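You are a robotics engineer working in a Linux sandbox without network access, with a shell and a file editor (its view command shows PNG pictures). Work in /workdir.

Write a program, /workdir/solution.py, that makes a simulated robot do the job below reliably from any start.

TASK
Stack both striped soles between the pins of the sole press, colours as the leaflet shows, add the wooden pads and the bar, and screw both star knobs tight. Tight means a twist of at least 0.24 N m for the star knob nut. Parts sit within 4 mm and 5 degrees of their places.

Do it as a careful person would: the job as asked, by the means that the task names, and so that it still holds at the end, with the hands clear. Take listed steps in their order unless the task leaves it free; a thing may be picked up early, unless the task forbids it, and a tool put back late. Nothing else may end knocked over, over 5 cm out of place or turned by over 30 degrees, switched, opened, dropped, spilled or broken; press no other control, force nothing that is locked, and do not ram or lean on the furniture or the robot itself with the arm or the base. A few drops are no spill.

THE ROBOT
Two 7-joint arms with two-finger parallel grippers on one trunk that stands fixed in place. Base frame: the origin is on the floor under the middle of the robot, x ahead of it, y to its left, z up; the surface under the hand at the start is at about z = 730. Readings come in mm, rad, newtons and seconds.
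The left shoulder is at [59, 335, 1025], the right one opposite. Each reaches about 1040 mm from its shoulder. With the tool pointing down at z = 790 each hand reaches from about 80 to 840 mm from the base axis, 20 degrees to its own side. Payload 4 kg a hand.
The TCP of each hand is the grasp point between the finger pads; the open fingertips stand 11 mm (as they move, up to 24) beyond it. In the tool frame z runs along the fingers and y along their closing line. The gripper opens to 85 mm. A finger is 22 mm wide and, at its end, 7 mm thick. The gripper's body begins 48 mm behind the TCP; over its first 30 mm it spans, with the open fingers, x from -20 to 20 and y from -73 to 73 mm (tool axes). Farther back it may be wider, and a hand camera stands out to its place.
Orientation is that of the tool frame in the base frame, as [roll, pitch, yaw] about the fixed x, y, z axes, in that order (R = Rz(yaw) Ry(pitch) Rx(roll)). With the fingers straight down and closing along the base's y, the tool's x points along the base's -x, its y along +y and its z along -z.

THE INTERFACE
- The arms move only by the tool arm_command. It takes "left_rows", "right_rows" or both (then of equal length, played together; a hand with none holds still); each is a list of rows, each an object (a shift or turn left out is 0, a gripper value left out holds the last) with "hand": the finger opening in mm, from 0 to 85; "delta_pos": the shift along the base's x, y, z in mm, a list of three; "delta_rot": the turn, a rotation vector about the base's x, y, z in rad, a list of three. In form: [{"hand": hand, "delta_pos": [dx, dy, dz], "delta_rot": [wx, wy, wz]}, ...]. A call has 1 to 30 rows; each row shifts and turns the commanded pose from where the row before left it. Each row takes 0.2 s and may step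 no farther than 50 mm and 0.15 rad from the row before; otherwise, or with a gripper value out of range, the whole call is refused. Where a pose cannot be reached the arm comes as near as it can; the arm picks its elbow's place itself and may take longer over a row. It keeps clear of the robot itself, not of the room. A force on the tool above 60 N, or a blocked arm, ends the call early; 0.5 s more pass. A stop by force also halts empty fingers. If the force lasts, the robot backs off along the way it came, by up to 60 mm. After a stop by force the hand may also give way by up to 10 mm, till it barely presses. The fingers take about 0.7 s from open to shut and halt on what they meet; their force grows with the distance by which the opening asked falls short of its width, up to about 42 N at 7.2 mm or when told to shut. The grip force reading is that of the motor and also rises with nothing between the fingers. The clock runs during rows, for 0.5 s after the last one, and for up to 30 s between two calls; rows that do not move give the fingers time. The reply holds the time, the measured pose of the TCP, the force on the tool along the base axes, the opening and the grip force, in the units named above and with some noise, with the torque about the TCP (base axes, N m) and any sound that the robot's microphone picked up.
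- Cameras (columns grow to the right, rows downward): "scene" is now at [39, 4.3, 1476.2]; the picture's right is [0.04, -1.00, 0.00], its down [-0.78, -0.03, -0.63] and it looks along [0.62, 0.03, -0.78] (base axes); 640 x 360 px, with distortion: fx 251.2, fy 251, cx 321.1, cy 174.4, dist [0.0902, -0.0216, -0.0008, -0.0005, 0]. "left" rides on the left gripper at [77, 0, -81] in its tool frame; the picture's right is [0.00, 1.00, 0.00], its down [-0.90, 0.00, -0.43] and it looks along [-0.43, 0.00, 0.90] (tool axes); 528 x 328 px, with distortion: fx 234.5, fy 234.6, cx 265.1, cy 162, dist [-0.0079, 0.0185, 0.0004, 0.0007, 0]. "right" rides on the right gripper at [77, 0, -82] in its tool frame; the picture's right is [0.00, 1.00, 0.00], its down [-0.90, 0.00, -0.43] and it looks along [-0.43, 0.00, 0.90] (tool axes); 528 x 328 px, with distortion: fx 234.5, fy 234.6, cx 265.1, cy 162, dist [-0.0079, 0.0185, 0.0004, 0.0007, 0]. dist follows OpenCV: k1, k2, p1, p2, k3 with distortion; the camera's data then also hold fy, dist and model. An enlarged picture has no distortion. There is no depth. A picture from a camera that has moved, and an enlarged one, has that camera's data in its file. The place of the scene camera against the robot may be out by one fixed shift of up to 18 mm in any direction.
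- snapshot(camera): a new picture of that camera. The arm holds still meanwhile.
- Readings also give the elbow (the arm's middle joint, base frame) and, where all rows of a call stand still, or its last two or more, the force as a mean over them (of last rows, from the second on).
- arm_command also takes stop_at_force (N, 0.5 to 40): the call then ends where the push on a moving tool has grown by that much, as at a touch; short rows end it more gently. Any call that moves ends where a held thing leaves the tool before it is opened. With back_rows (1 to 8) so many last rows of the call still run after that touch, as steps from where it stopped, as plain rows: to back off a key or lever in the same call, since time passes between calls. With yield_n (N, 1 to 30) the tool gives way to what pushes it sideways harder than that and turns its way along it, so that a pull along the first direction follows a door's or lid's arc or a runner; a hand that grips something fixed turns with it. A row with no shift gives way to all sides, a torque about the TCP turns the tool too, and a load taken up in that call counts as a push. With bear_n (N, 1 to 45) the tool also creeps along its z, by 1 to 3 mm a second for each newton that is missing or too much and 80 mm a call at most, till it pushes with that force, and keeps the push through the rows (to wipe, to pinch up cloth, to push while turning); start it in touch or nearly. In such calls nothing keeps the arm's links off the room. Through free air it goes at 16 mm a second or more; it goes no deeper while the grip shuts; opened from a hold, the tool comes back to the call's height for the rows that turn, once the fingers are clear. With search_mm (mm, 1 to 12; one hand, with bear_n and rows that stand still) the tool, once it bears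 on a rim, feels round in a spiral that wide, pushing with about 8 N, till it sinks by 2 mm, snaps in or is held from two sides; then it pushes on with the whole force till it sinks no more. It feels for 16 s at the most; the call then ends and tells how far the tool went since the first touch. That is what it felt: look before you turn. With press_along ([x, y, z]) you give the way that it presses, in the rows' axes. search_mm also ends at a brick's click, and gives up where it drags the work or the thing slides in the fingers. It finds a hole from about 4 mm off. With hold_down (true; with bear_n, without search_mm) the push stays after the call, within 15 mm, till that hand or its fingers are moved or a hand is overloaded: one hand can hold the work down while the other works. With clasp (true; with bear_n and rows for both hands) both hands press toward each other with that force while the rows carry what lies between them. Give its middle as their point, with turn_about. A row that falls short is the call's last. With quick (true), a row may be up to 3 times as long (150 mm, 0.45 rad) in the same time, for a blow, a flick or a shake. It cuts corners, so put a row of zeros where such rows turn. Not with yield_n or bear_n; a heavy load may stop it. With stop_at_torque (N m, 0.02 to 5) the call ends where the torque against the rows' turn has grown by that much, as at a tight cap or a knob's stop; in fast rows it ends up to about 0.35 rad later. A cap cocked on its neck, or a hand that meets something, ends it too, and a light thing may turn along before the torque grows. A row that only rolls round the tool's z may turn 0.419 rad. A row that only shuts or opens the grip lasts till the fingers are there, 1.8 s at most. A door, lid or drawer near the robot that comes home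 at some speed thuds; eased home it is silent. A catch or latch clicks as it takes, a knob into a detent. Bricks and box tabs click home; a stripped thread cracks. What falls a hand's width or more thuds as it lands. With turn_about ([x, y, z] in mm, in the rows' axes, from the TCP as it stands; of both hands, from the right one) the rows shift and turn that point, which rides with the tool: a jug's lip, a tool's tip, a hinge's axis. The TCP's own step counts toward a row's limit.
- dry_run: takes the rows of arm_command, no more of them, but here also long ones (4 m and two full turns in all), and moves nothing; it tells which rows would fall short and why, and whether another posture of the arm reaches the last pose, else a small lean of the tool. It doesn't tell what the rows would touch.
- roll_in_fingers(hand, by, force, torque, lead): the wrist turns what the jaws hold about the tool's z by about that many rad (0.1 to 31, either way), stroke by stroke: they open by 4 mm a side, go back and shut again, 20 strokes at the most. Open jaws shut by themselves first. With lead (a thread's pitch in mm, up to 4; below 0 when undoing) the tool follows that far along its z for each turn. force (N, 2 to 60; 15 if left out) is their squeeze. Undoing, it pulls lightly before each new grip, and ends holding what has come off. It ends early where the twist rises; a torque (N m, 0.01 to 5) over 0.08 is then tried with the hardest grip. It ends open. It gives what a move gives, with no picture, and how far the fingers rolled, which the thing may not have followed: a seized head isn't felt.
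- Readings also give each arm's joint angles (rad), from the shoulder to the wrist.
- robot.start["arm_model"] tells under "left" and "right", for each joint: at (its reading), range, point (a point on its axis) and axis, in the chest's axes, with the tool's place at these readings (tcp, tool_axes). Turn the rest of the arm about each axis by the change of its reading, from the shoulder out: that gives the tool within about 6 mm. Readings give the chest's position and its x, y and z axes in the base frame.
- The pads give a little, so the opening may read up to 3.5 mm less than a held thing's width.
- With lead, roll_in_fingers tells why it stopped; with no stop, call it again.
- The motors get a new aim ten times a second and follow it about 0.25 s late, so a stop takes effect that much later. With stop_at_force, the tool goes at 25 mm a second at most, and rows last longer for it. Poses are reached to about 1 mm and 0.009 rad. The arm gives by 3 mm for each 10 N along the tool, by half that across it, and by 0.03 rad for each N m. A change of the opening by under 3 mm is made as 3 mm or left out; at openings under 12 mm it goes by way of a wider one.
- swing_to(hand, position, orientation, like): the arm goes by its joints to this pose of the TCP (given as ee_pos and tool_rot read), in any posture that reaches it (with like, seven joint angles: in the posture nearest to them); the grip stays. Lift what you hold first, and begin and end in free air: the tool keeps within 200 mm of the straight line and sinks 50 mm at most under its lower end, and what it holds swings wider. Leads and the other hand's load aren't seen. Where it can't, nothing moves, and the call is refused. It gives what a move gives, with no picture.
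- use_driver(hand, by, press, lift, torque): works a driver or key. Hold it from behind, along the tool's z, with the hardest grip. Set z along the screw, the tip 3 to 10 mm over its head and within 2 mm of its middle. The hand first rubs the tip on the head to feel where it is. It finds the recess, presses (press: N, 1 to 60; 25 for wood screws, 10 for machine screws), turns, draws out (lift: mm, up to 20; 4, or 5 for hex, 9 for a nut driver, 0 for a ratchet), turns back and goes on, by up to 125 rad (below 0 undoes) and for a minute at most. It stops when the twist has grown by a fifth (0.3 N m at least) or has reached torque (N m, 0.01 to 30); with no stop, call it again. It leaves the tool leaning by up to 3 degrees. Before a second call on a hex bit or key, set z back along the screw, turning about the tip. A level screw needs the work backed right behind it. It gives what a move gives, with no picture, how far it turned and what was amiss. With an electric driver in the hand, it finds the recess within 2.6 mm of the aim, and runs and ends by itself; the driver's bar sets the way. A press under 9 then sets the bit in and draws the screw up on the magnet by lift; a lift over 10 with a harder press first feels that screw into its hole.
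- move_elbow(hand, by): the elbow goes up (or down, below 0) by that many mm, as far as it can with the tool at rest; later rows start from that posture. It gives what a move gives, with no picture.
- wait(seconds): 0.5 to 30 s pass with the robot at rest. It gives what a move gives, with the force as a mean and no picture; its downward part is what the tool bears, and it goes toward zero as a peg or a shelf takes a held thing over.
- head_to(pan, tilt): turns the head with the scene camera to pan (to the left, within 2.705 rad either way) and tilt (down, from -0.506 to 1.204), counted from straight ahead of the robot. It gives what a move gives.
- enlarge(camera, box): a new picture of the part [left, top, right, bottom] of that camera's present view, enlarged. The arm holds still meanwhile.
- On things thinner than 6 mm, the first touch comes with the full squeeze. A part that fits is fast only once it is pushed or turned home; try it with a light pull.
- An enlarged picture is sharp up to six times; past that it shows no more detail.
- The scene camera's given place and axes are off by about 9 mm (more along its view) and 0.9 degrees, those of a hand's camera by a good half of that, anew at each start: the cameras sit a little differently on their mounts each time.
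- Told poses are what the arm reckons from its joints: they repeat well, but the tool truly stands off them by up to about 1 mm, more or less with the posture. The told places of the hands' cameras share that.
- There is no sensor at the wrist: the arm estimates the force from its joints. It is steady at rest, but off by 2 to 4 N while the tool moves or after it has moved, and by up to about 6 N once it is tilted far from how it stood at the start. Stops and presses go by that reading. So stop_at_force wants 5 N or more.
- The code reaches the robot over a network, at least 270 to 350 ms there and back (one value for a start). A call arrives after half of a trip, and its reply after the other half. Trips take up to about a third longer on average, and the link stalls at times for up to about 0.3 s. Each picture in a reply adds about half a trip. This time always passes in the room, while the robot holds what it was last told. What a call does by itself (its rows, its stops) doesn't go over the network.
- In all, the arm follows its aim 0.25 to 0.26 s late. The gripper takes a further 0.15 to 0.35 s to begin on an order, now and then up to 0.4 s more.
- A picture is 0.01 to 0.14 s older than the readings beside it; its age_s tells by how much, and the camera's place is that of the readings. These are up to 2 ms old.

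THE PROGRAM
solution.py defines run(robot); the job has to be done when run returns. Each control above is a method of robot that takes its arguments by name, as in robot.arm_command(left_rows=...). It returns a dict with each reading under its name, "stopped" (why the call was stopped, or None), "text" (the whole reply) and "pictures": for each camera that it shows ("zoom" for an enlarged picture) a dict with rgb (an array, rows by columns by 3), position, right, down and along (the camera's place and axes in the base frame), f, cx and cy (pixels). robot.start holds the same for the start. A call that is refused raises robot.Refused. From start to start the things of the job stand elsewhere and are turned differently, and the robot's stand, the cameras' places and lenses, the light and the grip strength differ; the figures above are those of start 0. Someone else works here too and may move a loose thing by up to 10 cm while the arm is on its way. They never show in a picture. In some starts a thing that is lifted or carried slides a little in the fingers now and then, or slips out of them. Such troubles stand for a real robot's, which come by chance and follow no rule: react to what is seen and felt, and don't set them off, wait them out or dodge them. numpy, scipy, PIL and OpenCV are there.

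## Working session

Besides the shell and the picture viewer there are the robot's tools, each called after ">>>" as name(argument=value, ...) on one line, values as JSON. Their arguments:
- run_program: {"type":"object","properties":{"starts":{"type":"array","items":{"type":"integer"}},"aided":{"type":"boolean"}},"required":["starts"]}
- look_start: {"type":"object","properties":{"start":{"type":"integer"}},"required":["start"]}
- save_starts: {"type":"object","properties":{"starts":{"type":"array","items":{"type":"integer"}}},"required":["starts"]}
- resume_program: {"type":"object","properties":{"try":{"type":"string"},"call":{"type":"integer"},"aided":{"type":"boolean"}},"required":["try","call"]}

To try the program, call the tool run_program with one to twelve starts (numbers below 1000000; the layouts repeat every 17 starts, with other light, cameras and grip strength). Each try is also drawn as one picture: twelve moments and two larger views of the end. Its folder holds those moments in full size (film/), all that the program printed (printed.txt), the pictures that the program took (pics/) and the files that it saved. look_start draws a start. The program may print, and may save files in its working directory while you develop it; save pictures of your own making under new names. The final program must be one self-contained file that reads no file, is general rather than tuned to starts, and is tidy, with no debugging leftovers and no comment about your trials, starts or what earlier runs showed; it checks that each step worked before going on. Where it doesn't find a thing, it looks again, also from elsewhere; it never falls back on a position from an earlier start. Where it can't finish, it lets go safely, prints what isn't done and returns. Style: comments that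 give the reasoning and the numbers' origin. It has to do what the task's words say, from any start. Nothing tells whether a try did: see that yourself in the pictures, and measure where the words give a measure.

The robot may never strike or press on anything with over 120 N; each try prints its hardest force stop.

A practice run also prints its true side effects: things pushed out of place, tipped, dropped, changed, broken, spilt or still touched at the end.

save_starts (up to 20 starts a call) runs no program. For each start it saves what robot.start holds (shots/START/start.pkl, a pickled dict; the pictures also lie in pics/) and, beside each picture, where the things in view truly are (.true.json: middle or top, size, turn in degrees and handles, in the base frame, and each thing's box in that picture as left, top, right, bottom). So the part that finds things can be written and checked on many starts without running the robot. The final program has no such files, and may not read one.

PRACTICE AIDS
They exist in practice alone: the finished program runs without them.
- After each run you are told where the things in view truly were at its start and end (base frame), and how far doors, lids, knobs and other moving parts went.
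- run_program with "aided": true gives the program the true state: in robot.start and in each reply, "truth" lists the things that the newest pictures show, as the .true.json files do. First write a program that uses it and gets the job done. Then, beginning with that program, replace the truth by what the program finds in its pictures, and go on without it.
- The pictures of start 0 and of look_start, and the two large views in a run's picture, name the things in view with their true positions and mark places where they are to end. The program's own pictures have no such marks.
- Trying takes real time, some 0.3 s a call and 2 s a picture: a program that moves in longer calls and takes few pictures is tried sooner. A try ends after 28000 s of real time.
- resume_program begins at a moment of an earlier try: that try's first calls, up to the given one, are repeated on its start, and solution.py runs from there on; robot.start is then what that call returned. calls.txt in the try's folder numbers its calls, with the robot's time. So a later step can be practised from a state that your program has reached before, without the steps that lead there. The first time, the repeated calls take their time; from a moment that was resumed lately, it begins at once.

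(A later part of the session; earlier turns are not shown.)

>>> run_program(starts=[7,13,2,9], aided=true)

```text
start 7: the program ran to its end; ended at 679 s after 271 calls; force stops 0; side effects: none; picture: runs/038_start7/film.png
truly, at the start (base frame, mm): black sole layer middle [633.0, 175.0, 745.0], turned 88.0 degrees; orange sole layer middle [456.0, 269.0, 745.0], turned 88.0 degrees; white sole layer middle [629.0, 87.0, 745.0], turned 88.0 degrees; blue sole layer middle [450.0, 93.0, 745.0], turned 88.0 degrees; yellow sole layer middle [636.0, 263.0, 745.0], turned 88.0 degrees; pressure pad middle [453.0, 181.0, 749.0], turned 88.0 degrees; black sole layer middle [441.0, -429.0, 745.0], turned -90.0 degrees; orange sole layer middle [620.0, -518.0, 745.0], turned -90.0 degrees; white sole layer middle [441.0, -341.0, 745.0], turned -90.0 degrees; blue sole layer middle [621.0, -430.0, 745.0], turned -90.0 degrees; yellow sole layer middle [440.0, -517.0, 745.0], turned -90.0 degrees; pressure pad middle [621.0, -342.0, 749.0], turned -90.0 degrees; press bar middle [683.0, -113.0, 737.0], turned -92.0 degrees; star knob nut middle [368.0, -224.0, 740.0], turned -84.0 degrees; star knob nut middle [436.0, -134.0, 740.0], turned 39.0 degrees; slatted rest middle [531.0, -430.0, 736.0], turned -90.0 degrees
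truly, at the end (base frame, mm): black sole layer middle [633.0, 175.0, 745.0], turned 88.0 degrees; orange sole layer middle [456.0, 269.0, 745.0], turned 88.0 degrees; white sole layer middle [629.0, 87.0, 745.0], turned 88.0 degrees; blue sole layer middle [450.0, 93.0, 745.0], turned 88.0 degrees; yellow sole layer middle [636.0, 263.0, 745.0], turned 88.0 degrees; pressure pad middle [549.0, -167.0, 749.0], turned -90.0 degrees; black sole layer middle [441.0, -429.0, 745.0], turned -90.0 degrees; orange sole layer middle [620.0, -518.0, 745.0], turned -90.0 degrees; white sole layer middle [441.0, -341.0, 745.0], turned -90.0 degrees; blue sole layer middle [621.0, -430.0, 745.0], turned -90.0 degrees; yellow sole layer middle [440.0, -517.0, 745.0], turned -90.0 degrees; pressure pad middle [549.0, -73.0, 749.0], turned 90.0 degrees; press bar middle [550.0, -120.0, 763.0], turned -90.0 degrees; star knob nut middle [550.0, -236.0, 817.0], turned -71.0 degrees; star knob nut middle [351.0, -91.0, 748.0], turned 155.0 degrees; slatted rest middle [531.0, -430.0, 736.0], turned -90.0 degrees
-71.0, 0), ('star', [351.0, -91.0, 748.0], 155.0, 90)]
.                                                                                                                                                                                                                                                                                                                                                                                                               
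.                                                                                                                                                                                                                                                                                                                                                                                                               
.                                                                                                                                                                                                                                                                                                                                                                                                               
.                                                                                                                                                                                                                                                                                                                                                                                                               
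.                                                                                                                                                                                                                                                                                                                                                                                                               
.                                                                                                                                                                                                                                                                                                                                                                                                               
END calls 270 t 677.5 cpu 26.999648449

start 13: the program ran to its end; ended at 733 s after 318 calls; force stops 0; side effects: none; picture: runs/038_start13/film.png
truly, at the start (base frame, mm): black sole layer middle [697.0, 213.0, 745.0], turned 91.0 degrees; orange sole layer middle [515.0, 297.0, 745.0], turned 91.0 degrees; white sole layer middle [700.0, 125.0, 745.0], turned 91.0 degrees; blue sole layer middle [520.0, 121.0, 745.0], turned 91.0 degrees; yellow sole layer middle [695.0, 301.0, 745.0], turned 91.0 degrees; pressure pad middle [517.0, 209.0, 749.0], turned 91.0 degrees; black sole layer middle [496.0, -466.0, 745.0], turned -82.0 degrees; orange sole layer middle [686.0, -530.0, 745.0], turned -82.0 degrees; white sole layer middle [484.0, -379.0, 745.0], turned -82.0 degrees; blue sole layer middle [674.0, -442.0, 745.0], turned -82.0 degrees; yellow sole layer middle [507.0, -553.0, 745.0], turned -82.0 degrees; pressure pad middle [662.0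, -355.0, 749.0], turned -82.0 degrees; press bar middle [721.0, -102.0, 737.0], turned -95.0 degrees; star knob nut middle [411.0, -146.0, 740.0], turned -94.0 degrees; star knob nut middle [434.0, -276.0, 740.0], turned 88.0 degrees; slatted rest middle [608.0, 211.0, 736.0], turned -89.0 degrees
truly, at the end (base frame, mm): black sole layer middle [697.0, 213.0, 745.0], turned 91.0 degrees; orange sole layer middle [515.0, 297.0, 745.0], turned 91.0 degrees; white sole layer middle [700.0, 125.0, 745.0], turned 91.0 degrees; blue sole layer middle [520.0, 121.0, 745.0], turned 91.0 degrees; yellow sole layer middle [695.0, 301.0, 745.0], turned 91.0 degrees; pressure pad middle [550.0, -168.0, 749.0], turned -90.0 degrees; black sole layer middle [496.0, -466.0, 745.0], turned -82.0 degrees; orange sole layer middle [686.0, -529.0, 745.0], turned -82.0 degrees; white sole layer middle [484.0, -379.0, 745.0], turned -82.0 degrees; blue sole layer middle [674.0, -442.0, 745.0], turned -82.0 degrees; yellow sole layer middle [507.0, -553.0, 745.0], turned -82.0 degrees; pressure pad middle [550.0, -72.0, 749.0], turned 90.0 degrees; press bar middle [551.0, -120.0, 763.0], turned 90.0 degrees; star knob nut middle [411.0, -145.0, 740.0], turned -94.0 degrees; star knob nut middle [550.0, -236.0, 817.0], turned 0.0 degrees; header card middle [545.0, -708.0, 805.0], turned 0.0 degrees
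, -94.0, 0), ('star', [550.0, -236.0, 817.0], 0.0, 0)]
.                                                                                                                                                                                                                                                                                                                                                                                                               
.                                                                                                                                                                                                                                                                                                                                                                                                               
.                                                                                                                                                                                                                                                                                                                                                                                                               
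.                                                                                                                                                                                                                                                                                                                                                                                                               
.                                                                                                                                                                                                                                                                                                                                                                                                               
.                                                                                                                                                                                                                                                                                                                                                                                                               
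END calls 313 t 732.3 cpu 55.329114915

start 2: the program ran to its end; ended at 750 s after 308 calls; force stops 0; side effects: none; picture: runs/038_start2/film.png
truly, at the start (base frame, mm): black sole layer middle [671.0, 278.0, 745.0], turned 89.0 degrees; orange sole layer middle [493.0, 370.0, 745.0], turned 89.0 degrees; white sole layer middle [669.0, 190.0, 745.0], turned 89.0 degrees; blue sole layer middle [489.0, 194.0, 745.0], turned 89.0 degrees; yellow sole layer middle [673.0, 366.0, 745.0], turned 89.0 degrees; pressure pad middle [491.0, 282.0, 749.0], turned 89.0 degrees; black sole layer middle [502.0, -336.0, 745.0], turned -95.0 degrees; orange sole layer middle [673.0, -440.0, 745.0], turned -95.0 degrees; white sole layer middle [510.0, -248.0, 745.0], turned -95.0 degrees; blue sole layer middle [681.0, -352.0, 745.0], turned -95.0 degrees; yellow sole layer middle [494.0, -423.0, 745.0], turned -95.0 degrees; pressure pad middle [689.0, -264.0, 749.0], turned -95.0 degrees; press bar middle [740.0, -6.0, 737.0], turned -99.0 degrees; star knob nut middle [487.0, -148.0, 740.0], turned 59.0 degrees; star knob nut middle [473.0, -13.0, 740.0], turned -129.0 degrees; slatted rest middle [581.0, 280.0, 736.0], turned -91.0 degrees
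truly, at the end (base frame, mm): black sole layer middle [671.0, 278.0, 745.0], turned 89.0 degrees; orange sole layer middle [493.0, 370.0, 745.0], turned 89.0 degrees; white sole layer middle [669.0, 190.0, 745.0], turned 89.0 degrees; blue sole layer middle [489.0, 194.0, 745.0], turned 89.0 degrees; yellow sole layer middle [673.0, 366.0, 745.0], turned 89.0 degrees; pressure pad middle [600.0, -68.0, 749.0], turned -90.0 degrees; black sole layer middle [502.0, -336.0, 745.0], turned -95.0 degrees; orange sole layer middle [673.0, -439.0, 745.0], turned -95.0 degrees; white sole layer middle [510.0, -248.0, 745.0], turned -95.0 degrees; blue sole layer middle [681.0, -352.0, 745.0], turned -95.0 degrees; yellow sole layer middle [494.0, -423.0, 745.0], turned -95.0 degrees; pressure pad middle [599.0, 28.0, 749.0], turned 90.0 degrees; press bar middle [599.0, -20.0, 763.0], turned 90.0 degrees; star knob nut middle [600.0, -136.0, 817.0], turned -144.0 degrees; star knob nut middle [600.0, 96.0, 818.0], turned 72.0 degrees; header card middle [595.0, -608.0, 805.0], turned 0.0 degrees
, -144.0, 0), ('star', [600.0, 96.0, 818.0], 72.0, 0)]
.                                                                                                                                                                                                                                                                                                                                                                                                               
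.                                                                                                                                                                                                                                                                                                                                                                                                               
.                                                                                                                                                                                                                                                                                                                                                                                                               
.                                                                                                                                                                                                                                                                                                                                                                                                               
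.                                                                                                                                                                                                                                                                                                                                                                                                               
.                                                                                                                                                                                                                                                                                                                                                                                                               
END calls 305 t 749.1 cpu 29.449863328

start 9: the program ran to its end; ended at 1043 s after 434 calls; force stops 0; side effects: none; picture: runs/038_start9/film.png
truly, at the start (base frame, mm): black sole layer middle [696.0, 195.0, 745.0], turned 85.0 degrees; orange sole layer middle [525.0, 299.0, 745.0], turned 85.0 degrees; white sole layer middle [688.0, 107.0, 745.0], turned 85.0 degrees; blue sole layer middle [509.0, 124.0, 745.0], turned 85.0 degrees; yellow sole layer middle [704.0, 282.0, 745.0], turned 85.0 degrees; pressure pad middle [517.0, 211.0, 749.0], turned 85.0 degrees; black sole layer middle [519.0, -439.0, 745.0], turned -79.0 degrees; orange sole layer middle [712.0, -492.0, 745.0], turned -79.0 degrees; white sole layer middle [502.0, -352.0, 745.0], turned -79.0 degrees; blue sole layer middle [695.0, -405.0, 745.0], turned -79.0 degrees; yellow sole layer middle [535.0, -525.0, 745.0], turned -79.0 degrees; pressure pad middle [679.0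, -319.0, 749.0], turned -79.0 degrees; press bar middle [718.0, -98.0, 737.0], turned -94.0 degrees; star knob nut middle [470.0, -152.0, 740.0], turned 98.0 degrees; star knob nut middle [455.0, -39.0, 740.0], turned 55.0 degrees; slatted rest middle [607.0, 203.0, 736.0], turned -95.0 degrees
truly, at the end (base frame, mm): black sole layer middle [696.0, 195.0, 745.0], turned 85.0 degrees; orange sole layer middle [525.0, 299.0, 745.0], turned 85.0 degrees; white sole layer middle [688.0, 107.0, 745.0], turned 85.0 degrees; blue sole layer middle [509.0, 124.0, 745.0], turned 85.0 degrees; yellow sole layer middle [704.0, 282.0, 745.0], turned 85.0 degrees; pressure pad middle [600.0, -168.0, 749.0], turned -90.0 degrees; black sole layer middle [519.0, -439.0, 745.0], turned -79.0 degrees; orange sole layer middle [712.0, -492.0, 745.0], turned -79.0 degrees; white sole layer middle [502.0, -352.0, 745.0], turned -79.0 degrees; blue sole layer middle [695.0, -405.0, 745.0], turned -79.0 degrees; yellow sole layer middle [535.0, -525.0, 745.0], turned -79.0 degrees; pressure pad middle [600.0, -72.0, 749.0], turned 90.0 degrees; press bar middle [587.0, -93.0, 763.0], turned 124.0 degrees; star knob nut middle [600.0, -4.0, 818.0], turned -73.0 degrees; star knob nut middle [600.0, -236.0, 817.0], turned 144.0 degrees; slatted rest middle [607.0, -422.0, 736.0], turned -79.0 degrees
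73.0, 0), ('star', [600.0, -236.0, 817.0], 144.0, 0)]
.                                                                                                                                                                                                                                                                                                                                                                                                               
.                                                                                                                                                                                                                                                                                                                                                                                                               
.                                                                                                                                                                                                                                                                                                                                                                                                               
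.                                                                                                                                                                                                                                                                                                                                                                                                               
.                                                                                                                                                                                                                                                                                                                                                                                                               
.                                                                                                                                                                                                                                                                                                                                                                                                               
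END calls 428 t 1042.0 cpu 70.060860128
```

```bash
cd /workdir && for s in 7 13 2 9; do echo "#### $s"; grep -E "^The |^test|^LAID|^SET|OVERLOOK|ELBOW|REFUSED|EXTRA|FAILED|^==|Stopped|Error" runs/038_start$s/printed.txt | sed "s/'size'.*'yaw'/'yaw'/; s/it found no way there; nothing moved//" | cut -c1-230; done
```

```text
#### 7
== left pad at call 37 t 85
== right pad at call 73 t 192
   EXTRA call 130 {'heard': 'thud'}
test bar the other hand does not get hold of it
OVERLOOK [133] bar [1.0, 0.56] [ 687.3 -117.4  851.5] sup 1.00 n8 [ 686.8 -115.9  744.4] [-0.13, -2.11, -1.07] err [-0.9  1.1  0.4] true yaw -91.0 tilt 0 cpu 1.0
SET {'name': 'press bar', 'centre': [550.0, -120.0, 763.0], 'yaw': -90.0, 'tilt': 0, 'foot_top_z': [756.0, 770.0]}
   REFUSED 167 swing_to  {'hand': 'left', 'position': [509.7523869830121, -88.72678722958894, 1020.0], 'like': [-0.3, 0.9, -0.5, 1.8, -1.4, 1.2, 2.3], 'orientation': [2.1130791869441063, -1.5393377775638677, -0.5367673344944147]}
LAID {'name': 'star knob nut', 'centre': [411.0, -153.0, 750.0], 'yaw': 128.0, 'tilt': 129, 'foot_top_z': [726.0, 773.0]}
LAID None
OVERLOOK [227] right knob^ [0.68, 0.88] [ 415.4 -134.   770.2] sup 0.88 n8 [ 410.7 -149.   751.1] [0.53, -0.12, -4.82]  cpu 0.2
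SET {'name': 'star knob nut', 'centre': [550.0, -236.0, 817.0], 'yaw': -71.0, 'tilt': 0, 'foot_top_z': [807.0, 828.0]}
#### 13
== left pad at call 37 t 83
== right pad at call 71 t 186
   REFUSED 125 swing_to  {'hand': 'left', 'position': [576.8427045854177, -74.9559609573558, 1020.0], 'like': [-0.4, 0.2, -0.1, 1.8, 0.0, 1.1, 0.0], 'orientation': [-3.1390795314678983, 0.007281253386573816, -1.5719470005763285]}
   REFUSED 125 swing_to  {'hand': 'left', 'position': [576.8427045854177, -74.9559609573558, 1020.0], 'like': [0.141, 0.915, -0.215, 1.639, -1.703, 1.281, 1.227], 'orientation': [-3.1390795314678983, 0.007281253386573816, -1.57194
LAID {'name': 'press bar', 'centre': [701.0, -95.0, 737.0], 'yaw': 75.0, 'tilt': 180, 'foot_top_z': [730.0, 744.0]}
OVERLOOK [136] bar [1.0, 0.64] [621.7 -74.6 810.3] sup 1.00 n8 [699.9 -99.1 740.7] [0.44, 0.82, -14.96] err [-1.2 -4.1 -3.3] true yaw 75.0 tilt 180 cpu 1.0
SET {'name': 'press bar', 'centre': [551.0, -120.0, 763.0], 'yaw': 90.0, 'tilt': 180, 'foot_top_z': [756.0, 770.0]}
   REFUSED 186 swing_to  {'hand': 'right', 'position': [415.8999999999999, -150.929913332837, 1020.0], 'like': [-0.4, 0.2, -0.1, 1.8, 0.0, 1.1, 0.0], 'orientation': [3.13938898038469, 0.0, -0.05799999999999983]}
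   REFUSED 186 swing_to  {'hand': 'right', 'position': [415.8999999999999, -150.929913332837, 1020.0], 'like': [-0.447, 0.899, -0.339, 1.798, -1.244, 1.454, 0.99], 'orientation': [3.13938898038469, 0.0, -0.05799999999999983]}
LAID None
OVERLOOK [198] left knob^ [0.55, 0.68] [ 416.1 -150.1  768.8] sup 0.68 n120 [359.4 -39.4 852.2] [12.15, 24.66, -5.17] err [-61.8 111.9  81.9] true yaw -103.0 tilt 180 cpu 2.0
  [200 t486] look left knob^ FAILED sup 0.57 n13 [382.2  -0.  847.1] [17.4, 25.96, -1.26] err [-39.3 152.1  77.2] true yaw -103.0 tilt 180  | seat [-167.8    4.1   26.1]
The left knob: it is not where it was.
OVERLOOK [202] left knob [0.73, 0.63] [359.4 -39.4 852.2] sup 0.73 n120 [ 408.  -167.1  746.6] [11.96, -33.74, -10.21] err [  3.  -19.6  -1.9] true yaw -94.0 tilt 0 cpu 2.0
  [205 t499] look left knob FAILED sup 0.42 n13 [ 469.6 -160.5  800.7] [5.26, -34.24, 4.7] err [ 58.5 -10.3  31.1] true yaw -103.0 tilt 180  | seat [ -80.9 -156.2  -20.4]
The left knob: it is not where it was.
OVERLOOK [210] left knob [0.6, 0.58] [ 408.  -167.1  746.6] sup 0.60 n120 [ 282.3 -193.8  777.9] [12.58, 19.7, -6.61] err [-132.1  -45.4   28.3] true yaw -94.0 tilt 0 cpu 2.0
OVERLOOK [216] left knob^ [0.55, 0.61] [ 440.6 -120.2  742.1] sup 0.61 n120 [326.   -1.4 805. ] [24.62, 46.75, -0.88] err [-92.4 148.6  58.7] true yaw -94.0 tilt 0 cpu 1.9
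OVERLOOK [218] left knob^ [0.57, 0.6] [ 640.6 -120.3  742.5] sup 0.60 n120 [ 593.2 -211.7  787.4] [-11.08, 31.15, 3.35] err [170.8 -64.8  17.6] true yaw -103.0 tilt 180 cpu 1.9
OVERLOOK [221] left knob^ [0.55, 0.58] [440.7  79.8 742.4] sup 0.58 n120 [467.2  -0.2 730.4] [21.17, 33.45, 36.94] err [ 49.7 147.3 -17.8] true yaw -94.0 tilt 0 cpu 1.9
OVERLOOK [223] left knob^ [0.55, 0.58] [640.7  79.7 742.7] sup 0.58 n120 [568.2  20.8 836. ] [-42.87, 17.93, -9.31] err [147.6 163.1  67.8] true yaw -103.0 tilt 180 cpu 1.9
OVERLOOK [226] left knob^ [0.51, 0.56] [ 440.5 -320.2  741.9] sup 0.56 n120 [ 470.  -429.8  730.6] [2.23, -1.74, -16.36] err [  53.4 -280.5  -40.8] true yaw -103.0 tilt 180 cpu 2.0
OVERLOOK [228] left knob [0.6, 0.6] [ 640.5 -320.3  742.2] sup 0.60 n120 [ 638.7 -248.8  770.5] [-11.56, 14.41, 22.09] err [ 219.6 -102.3   -0.5] true yaw -103.0 tilt 180 cpu 1.8
OVERLOOK [231] left knob^ [0.53, 0.66] [440.8 279.8 742.7] sup 0.66 n116 [315.1 338.5 787.3] [19.15, 18.11, 23.16] err [-99.7 487.1  37.9] true yaw -94.0 tilt 0 cpu 1.9
OVERLOOK [233] left knob^ [0.58, 0.62] [640.8 279.7 743. ] sup 0.62 n120 [716.4 262.9 754.1] [-21.96, -2.69, 37.83] err [301.1 408.4 -16.6] true yaw -103.0 tilt 180 cpu 1.9
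OVERLOOK [236] left knob [0.61, 0.6] [ 440.4 -520.2  741.6] sup 0.61 n120 [ 524.2 -503.5  716.5] [-20.46, 18.94, -31.76] err [ 103.  -357.   -53.8] true yaw -103.0 tilt 180 cpu 2.0
OVERLOOK [238] left knob [0.64, 0.54] [ 640.4 -520.3  741.9] sup 0.64 n120 [ 522.5 -486.   733.9] [-63.4, -10.74, 22.97] err [ 109.1 -345.7  -31.7] true yaw -103.0 tilt 180 cpu 2.0
test knob the left knob is nowhere to be seen
test pick it has moved
test pick it has moved
   REFUSED 266 swing_to  {'hand': 'right', 'position': [511.5362307582779, -152.49804897996765, 1020.0], 'like': [-0.3, 0.9, -0.5, 1.8, -1.4, 1.2, 2.3], 'orientation': [1.585716564433986, -1.5311717656478718, 3.129163019106477]}
LAID {'name': 'star knob nut', 'centre': [411.0, -145.0, 740.0], 'yaw': -94.0, 'tilt': 0, 'foot_top_z': [730.0, 751.0]}
OVERLOOK [292] right knob [0.91, 0.83] [ 416.6 -151.3  775.5] sup 0.91 n8 [ 414.6 -151.2  769.9] [1.38, 0.03, -27.46] err [-1.3 -0.9 -1.6] true yaw 45.0 tilt 0 cpu 0.2
SET {'name': 'star knob nut', 'centre': [411.0, -145.0, 740.0], 'yaw': -94.0, 'tilt': 0, 'foot_top_z': [730.0, 751.0]}
#### 2
== left pad at call 37 t 82
== right pad at call 73 t 186
   REFUSED 96 swing_to  {'hand': 'right', 'position': [573.2480732515716, -71.9227051865995, 1020.0], 'like': [-0.4, 0.2, -0.1, 1.8, 0.0, 1.1, 0.0], 'orientation': [-3.1407930991796364, 0.000639858831399831, -0.06761969777894761]}
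test bar the right arm did not arrive (out of reach)
OVERLOOK [128] bar [1.0, 0.58] [733.8  -9.6 848.7] sup 1.00 n8 [732.1  -7.1 743.9] [-1.23, -2.85, -10.77] err [-0.6 -0.3 -0. ] true yaw -101.0 tilt 0 cpu 1.1
SET {'name': 'press bar', 'centre': [599.0, -20.0, 763.0], 'yaw': 90.0, 'tilt': 0, 'foot_top_z': [756.0, 770.0]}
LAID {'name': 'star knob nut', 'centre': [465.0, -14.0, 740.0], 'yaw': -160.0, 'tilt': 180, 'foot_top_z': [730.0, 751.0]}
OVERLOOK [194] left knob^ [0.73, 0.96] [464.4 -12.7 751.9] sup 0.96 n8 [464.  -14.4 751.6] [-0.05, -0.04, -16.19] err [-1.  -0.5  1.1] true yaw -160.0 tilt 180 cpu 0.2
   REFUSED 204 swing_to  {'hand': 'right', 'position': [559.0172580720669, -44.75488014926442, 1020.0], 'like': [-0.3, 0.9, -0.5, 1.8, -1.4, 1.2, 2.3], 'orientation': [1.4026264903946417, -1.5354012151318628, -2.974749799374192]}
   REFUSED 204 swing_to  {'hand': 'right', 'position': [559.0172580720669, -44.75488014926442, 1020.0], 'like': [0.305, 0.595, -0.654, 1.239, 0.353, 1.424, -0.274], 'orientation': [1.4026264903946417, -1.5354012151318628, -2.97474
   ELBOW 205 right [374.1, -609.1, 992.1] [-0.7, 1.66, -1.62, 1.65, 0.16, 0.62, 1.52]
   ELBOW 212 right [373.9, -608.9, 993.0] [-0.7, 1.66, -1.62, 1.65, 0.16, 0.62, 1.52]
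   ELBOW 213 right [295.0, -677.9, 989.9] [-0.95, 1.67, -1.64, 1.54, 0.13, 0.98, 1.54]
   ELBOW 214 right [295.9, -676.9, 991.8] [-0.95, 1.66, -1.64, 1.54, 0.13, 0.98, 1.53]
SET {'name': 'star knob nut', 'centre': [600.0, 96.0, 818.0], 'yaw': 72.0, 'tilt': 0, 'foot_top_z': [808.0, 829.0]}
LAID {'name': 'star knob nut', 'centre': [463.0, -50.0, 740.0], 'yaw': -128.0, 'tilt': 180, 'foot_top_z': [730.0, 751.0]}
OVERLOOK [266] right knob^ [0.82, 1.0] [464.4 -49.8 752.9] sup 1.00 n8 [462.2 -50.6 752. ] [0.3, 0.44, 16.04] err [-0.9 -0.5  1.5] true yaw -128.0 tilt 180 cpu 0.2
   EXTRA call 297 {'the right tool went since the first touch': [1.0, 0.8, -11.3]}
SET {'name': 'star knob nut', 'centre': [600.0, -136.0, 817.0], 'yaw': -144.0, 'tilt': 0, 'foot_top_z': [807.0, 828.0]}
#### 9
== left pad at call 37 t 83
== right pad at call 73 t 186
   EXTRA call 100 {'heard': 'thud'}
The right pad: the right arm did not arrive (stopped in row 9 (right hand): the held thing left the tool; the commanded pose is now the measured one).
OVERLOOK [104] right pad [1.0, 0.56] [ 601.3 -167.6  850.1] sup 1.00 n8 [ 599.8 -167.4  755.4] [0.64, 0.07, -0.16] err [ 0.8 -0.4 -0.6] true yaw -90.0 tilt 0 cpu 0.9
   REFUSED 129 swing_to  {'hand': 'right', 'position': [680.4831314544432, -101.74480051409165, 1020.0], 'like': [-0.4, 0.2, -0.1, 1.8, 0.0, 1.1, 0.0], 'orientation': [3.1342650371949876, -0.003910416304888642, 1.5659010194914804]
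   REFUSED 129 swing_to  {'hand': 'right', 'position': [680.4831314544432, -101.74480051409165, 1020.0], 'like': [-0.415, 1.012, -0.4, 1.484, -1.199, 1.435, 0.557], 'orientation': [3.1342650371949876, -0.003910416304888642, 1.5659
LAID {'name': 'press bar', 'centre': [725.0, -121.0, 743.0], 'yaw': 90.0, 'tilt': 90, 'foot_top_z': [730.0, 756.0]}
OVERLOOK [141] bar^ [0.58, 0.96] [ 728.1 -120.1  757.1] sup 0.96 n8 [ 709.7 -136.6  750.2] [4.7, 21.17, -0.82] err [-20.  -14.5  -4.9] true yaw 90.0 tilt 90 cpu 1.0
  [147 t366] look bar^ FAILED sup 0.66 n13 [ 710.4 -136.8  738.6] [11.67, 21.16, 0.9] err [-19.3 -13.3 -16.2] true yaw 90.0 tilt 90  | seat [109.6 -16.7 -32.3]
The bar: it is not where it was.
OVERLOOK [149] bar^ [0.56, 1.0] [ 711.6 -127.6  733.8] sup 1.00 n8 [ 724.9 -121.7  752.6] [0.35, 2.49, -0.42] err [-0.6 -0.6 -3.3] true yaw 90.0 tilt 90 cpu 1.0
The bar: the right arm did not arrive (out of reach).
The bar: the right arm did not arrive (out of reach).
   REFUSED 192 swing_to  {'hand': 'left', 'position': [564.9424527632991, -91.06622384341048, 1020.0], 'like': [-0.4, 0.2, -0.1, 1.8, 0.0, 1.1, 0.0], 'orientation': [3.1400524401603747, -0.0027823606307340043, -1.5746962991888236]
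   REFUSED 192 swing_to  {'hand': 'left', 'position': [564.9424527632991, -91.06622384341048, 1020.0], 'like': [0.209, 0.899, -0.072, 1.607, -1.745, 1.372, 0.627], 'orientation': [3.1400524401603747, -0.0027823606307340043, -1.574
OVERLOOK bar [ 587.9 -122.2  904.4] nothing
The bar: the left arm did not arrive (out of reach).
OVERLOOK [199] bar [0.84, 0.62] [ 587.9 -122.2  904.4] sup 0.84 n8 [582.2 -92.5 755.3] [-3.25, 7.7, 33.39] err [ -1.5  -7.2 -14.6] true yaw 123.0 tilt 180 cpu 1.2
The bar: it does not go down.
The bar: it has moved.
The bar: it cannot be made out in the fingers.
The bar: it does not go down.
test bar the bar failed 8 times
LAID None
OVERLOOK [317] left knob^ [0.82, 1.0] [ 465.1 -150.1  752. ] sup 1.00 n8 [ 465.2 -150.4  751.1] [-0.45, -0.17, 25.47]  cpu 0.2
   REFUSED 327 swing_to  {'hand': 'right', 'position': [559.7831845810109, -144.86099202255963, 1020.0], 'like': [-0.3, 0.9, -0.5, 1.8, -1.4, 1.2, 2.3], 'orientation': [-0.6903662790246299, -1.5481494021337316, -0.8788495814118262
   REFUSED 327 swing_to  {'hand': 'right', 'position': [559.7831845810109, -144.86099202255963, 1020.0], 'like': [0.105, 0.386, -0.447, 1.506, 0.168, 1.29, -0.452], 'orientation': [-0.6903662790246299, -1.5481494021337316, -0.8788
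SET {'name': 'star knob nut', 'centre': [600.0, -4.0, 818.0], 'yaw': -73.0, 'tilt': 0, 'foot_top_z': [808.0, 829.0]}
LAID {'name': 'star knob nut', 'centre': [464.0, -90.0, 740.0], 'yaw': -91.0, 'tilt': 180, 'foot_top_z': [730.0, 751.0]}
OVERLOOK [389] right knob^ [0.83, 1.0] [465.1 -90.1 752.9] sup 1.00 n8 [464.9 -89.9 753. ] [0.43, 0.1, -19.9] err [0.9 0.2 2.5] true yaw -91.0 tilt 180 cpu 0.2
SET {'name': 'star knob nut', 'centre': [600.0, -236.0, 817.0], 'yaw': 144.0, 'tilt': 0, 'foot_top_z': [807.0, 828.0]}
```

```bash
cd /workdir && sed -n '/OVERLOOK \[149\]/,/OVERLOOK \[199\]/p' runs/038_start9/printed.txt | grep -v "free " | cut -c1-250; echo; sed -n '/^== right pad/,/^test bar/p' runs/038_start2/printed.txt | grep -v "free " | tail -9 | cut -c1-250;  echo; sed -n '/^== right pad/,/^test bar/p' runs/038_start7/printed.txt | grep -v "free " | tail -12 | cut -c1-250
```

```text
OVERLOOK [149] bar^ [0.56, 1.0] [ 711.6 -127.6  733.8] sup 1.00 n8 [ 724.9 -121.7  752.6] [0.35, 2.49, -0.42] err [-0.6 -0.6 -3.3] true yaw 90.0 tilt 90 cpu 1.0
GRIP bar right hold [ 0.  24.6  6.5] [21.56, -21.56, 88.11] roll [-0. -0.  0.] cpu 0.1 [0.379, 1.014, 0.29, 0.625, -0.253, 1.475, 0.094]
  [151 t376] look bar^ sup 1.00 n3 [ 726.  -127.3  768.9] [0.0, -0.0, -0.51] err [ 1.  -6.3 12.9] true yaw 90.0 tilt 90  | seat [125.3  -7.2  -2. ]
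GRIP bar right hold [ 0.  36.   4.2] [-0.0, -0.0, 90.0] roll [-0. -0.  0.] cpu 0.1 [0.077, 1.11, -0.176, 0.702, -0.34, 1.307, 1.485]
  [153 t379] look bar^ sup 0.92 n2 [ 725.8 -122.4  764.4] [-2.57, -6.92, -0.24] err [ 2.4 -2.   8.6] true yaw 90.0 tilt 90  | seat [125.   -2.4  -6.5]
GRIP bar right hold [ -0.  -39.9   5.6] [7.2, -7.2, 89.79] roll [-0. -0.  0.] cpu 0.1 [0.351, 1.201, 0.066, 0.374, -0.068, 1.571, 1.236]
  [155 t381] look bar^ sup 0.97 n3 [ 726.  -128.   756.9] [-0.0, 0.0, -0.39] err [ 1.  -7.   0.9] true yaw 90.0 tilt 90  | seat [125.2  -7.9 -14. ]
GRIP bar right hold [ -0.  -36.    4.2] [-0.0, -0.0, 90.0] roll [-0. -0.  0.] cpu 0.1 [0.223, 0.949, 0.04, 0.932, -0.131, 1.122, 1.424]
  [157 t384] look bar^ sup 1.00 n3 [ 726.  -119.   756.9] [0.0, 0.0, -0.53] err [1.  2.  0.9] true yaw 90.0 tilt 90  | seat [125.2   1.  -14. ]
  [159 t386] look bar^ sup 1.00 n3 [ 725.7 -117.9  756.9] [-0.0, 0.0, -0.44] err [0.7 3.1 0.9] true yaw 90.0 tilt 90  | seat [124.9   2.2 -14. ]
      reach [ 725.5 -153.9  761.2] [-0.0, 0.0, 89.56] aside 0.0 room 2.0
  [165 t397] hand bar^ sup 0.89 n2 [ 726.  -121.5  861.2] [-0.07, -0.77, -0.36] err [ 1.2 -0.5  0.2] true yaw 90.0 tilt 90 | hold [ -0.2 -32.1   5.2] [0.56, 0.69, 89.8] gap 14.0 f 33.8 | seat [125.2  -1.5  90.2]
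The bar: the right arm did not arrive (out of reach).
GRIP bar right hold [ 0.  36.   4.2] [-0.0, -0.0, 90.0] roll [-0. -0.  0.] cpu 0.1 [0.262, 1.112, -0.021, 0.59, 0.037, 1.447, 1.281]
  [174 t422] look bar^ sup 0.96 n3 [ 724.8 -122.1  756.9] [-0.0, 0.0, -0.8] err [ 0.8 -1.1  0.9] true yaw 89.0 tilt 90  | seat [124.  -2. -14.]
  [176 t424] look bar^ sup 1.00 n3 [ 724.5 -122.1  756.9] [0.0, -0.0, -0.85] err [ 0.5 -1.1  0.9] true yaw 89.0 tilt 90  | seat [123.8  -2.  -14. ]
      reach [725.6 -86.1 761.2] [0.0, -0.0, 89.15] aside 0.5 room 2.0
  [182 t436] hand bar^ sup 0.87 n2 [ 726.4 -120.3  859.6] [1.08, -0.78, 0.17] err [ 2.6 -0.  -0.4] true yaw 89.0 tilt 90 | hold [-1.3 35.1  4.2] [0.02, 1.48, 88.94] gap 14.0 f 34.1 | seat [125.6  -0.2  88.7]
GRIP bar left hold [ 0.  -0.  11.7] [-0.0, 0.0, -90.0] roll [0. 0. 0.] cpu 0.6 [-0.487, 0.194, 0.012, 1.834, -0.007, 1.117, 0.105]
   SWING 185 left [ 560.   40. 1020.] [-0.03, 0.91, 0.02, 1.66, -1.54, 1.61, 0.68] [390.9, 345.1, 1283.9] 85.3
The bar: the right arm did not arrive (out of reach).
   REFUSED 192 swing_to it found no way there; nothing moved {'hand': 'left', 'position': [564.9424527632991, -91.06622384341048, 1020.0], 'like': [-0.4, 0.2, -0.1, 1.8, 0.0, 1.1, 0.0], 'orientation': [3.1400524401603747, -0.0027823606307340043, -1.5
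   REFUSED 192 swing_to it found no way there; nothing moved {'hand': 'left', 'position': [564.9424527632991, -91.06622384341048, 1020.0], 'like': [0.209, 0.899, -0.072, 1.607, -1.745, 1.372, 0.627], 'orientation': [3.1400524401603747, -0.00278236063
OVERLOOK bar [ 587.9 -122.2  904.4] nothing
The bar: the left arm did not arrive (out of reach).
OVERLOOK [199] bar [0.84, 0.62] [ 587.9 -122.2  904.4] sup 0.84 n8 [582.2 -92.5 755.3] [-3.25, 7.7, 33.39] err [ -1.5  -7.2 -14.6] true yaw 123.0 tilt 180 cpu 1.2

  [103 t264] hand right pad sup 0.99 n2 [598.2 -69.2 804.1] [-0.21, -0.14, -0.31] err [-0.8 -1.2  1.1] true yaw -90.0 tilt 1 | hold [-25.1  -3.1   9. ] [0.05, -1.04, -3.75] gap 39.8 f 39.3 | seat [-0.4 -0.7 47.2]
  [105 t269] hand right pad sup 0.96 n2 [599.1 -68.7 757.6] [0.23, 0.08, 0.12] err [-0.9 -0.7  0.6] true yaw -90.0 tilt 0 | hold [-25.   -3.    8.9] [0.04, -1.09, -3.85] gap 39.8 f 39.4 | seat [ 0.6 -0.2  0.7]
  [109 t275] look right pad sup 1.00 n3 [598.6 -68.2 756.9] [0.0, -0.0, 0.14] err [-1.4 -0.2  0.9] true yaw -90.0 tilt 0  | seat [ 0.1  0.3 -0. ]
GRIP bar right hold [ 0.  28.4 13.9] [14.39, 14.39, -89.16] roll [-0. -2.  0.] cpu 0.2 [0.911, 0.951, 0.901, 1.353, -0.763, 1.176, -0.007]
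  [111 t280] look bar sup 0.99 n3 [738.7  -8.  744.9] [-0.0, 0.0, -8.81] err [-1.3 -2.   0.9] true yaw -99.0 tilt 0  | seat [140.   13.4 -26. ]
  [113 t282] look bar sup 0.94 n3 [739.   -7.3 744.9] [-0.0, 0.0, -8.7] err [-1.  -1.3  0.9] true yaw -99.0 tilt 0  | seat [140.3  14.1 -26. ]
      reach [742.5  20.9 758.8] [17.23, 11.82, -97.43] aside 0.0 room 4.3
  [119 t292] hand bar^ sup 0.89 n2 [739.   -7.8 848.9] [0.02, -0.51, -8.61] err [-0.9 -0.8  0.9] true yaw -98.0 tilt 0 | hold [-0.3 28.4 14.5] [15.81, 13.13, -89.15] gap 26.1 f 40.2 | seat [200.3  13.5  46.1]
test bar the right arm did not arrive (out of reach)

  [107 t284] look right pad sup 1.00 n3 [ 549.3 -166.6  756.9] [-0.0, -0.0, 0.24] err [0.3 0.4 0.9] true yaw -90.0 tilt 0  | seat [ 0.2  0.2 -0. ]
GRIP bar right hold [ 0.  36.  11.7] [-0.0, -0.0, 90.0] roll [-0. -0.  0.] cpu 0.3 [0.154, 0.679, -0.274, 1.646, 0.227, 0.84, -0.593]
  [109 t288] look bar sup 0.99 n3 [ 682.  -112.3  745. ] [0.0, -0.0, -1.77] err [-1.   0.8  1. ] true yaw -92.0 tilt 0  | seat [132.8   7.  -25.9]
  [111 t291] look bar sup 1.00 n3 [ 682.3 -111.9  745. ] [-0.0, 0.0, -1.75] err [-0.7  1.1  1. ] true yaw -92.0 tilt 0  | seat [133.1   7.4 -25.9]
      reach [686.8 -76.  756.6] [-0.0, 0.0, 88.25] aside 3.5 room 2.3
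  [117 t302] hand bar^ sup 0.91 n2 [ 685.8 -112.9  849.9] [0.15, -0.46, -2.21] err [-0.2  1.1  0.9] true yaw -92.0 tilt 0 | hold [ 0.4 36.3 12.3] [0.33, 0.26, 90.28] gap 26.0 f 21.0 | seat [196.5   6.4  47.1]
GRIP bar left hold [ 0.  36.   4.2] [-0.0, -0.0, 90.0] roll [0. 0. 0.] cpu 0.0 [-0.499, 0.192, -0.014, 1.838, 0.007, 1.11, 0.082]
   SWING 120 left [ 544.   33. 1031.] [-0.13, 0.87, -0.16, 1.73, -1.49, 1.48, 1.33] [378.0, 377.0, 1296.9] 85.2
   STOP call 123 arm_command stopped in row 10 (left hand): the force on the tool changed by as much as was asked (hand on the other arm); the commanded pose now lies on the row's line, as far along as the tool got
   SWING 126 left [ 380.  500. 1020.] [-0.46, 0.16, 0.04, 1.77, -0.01, 1.22, 0.11] [119.1, 364.9, 1439.9] 85.2
   EXTRA call 130 {'heard': 'thud'}
test bar the other hand does not get hold of it
```

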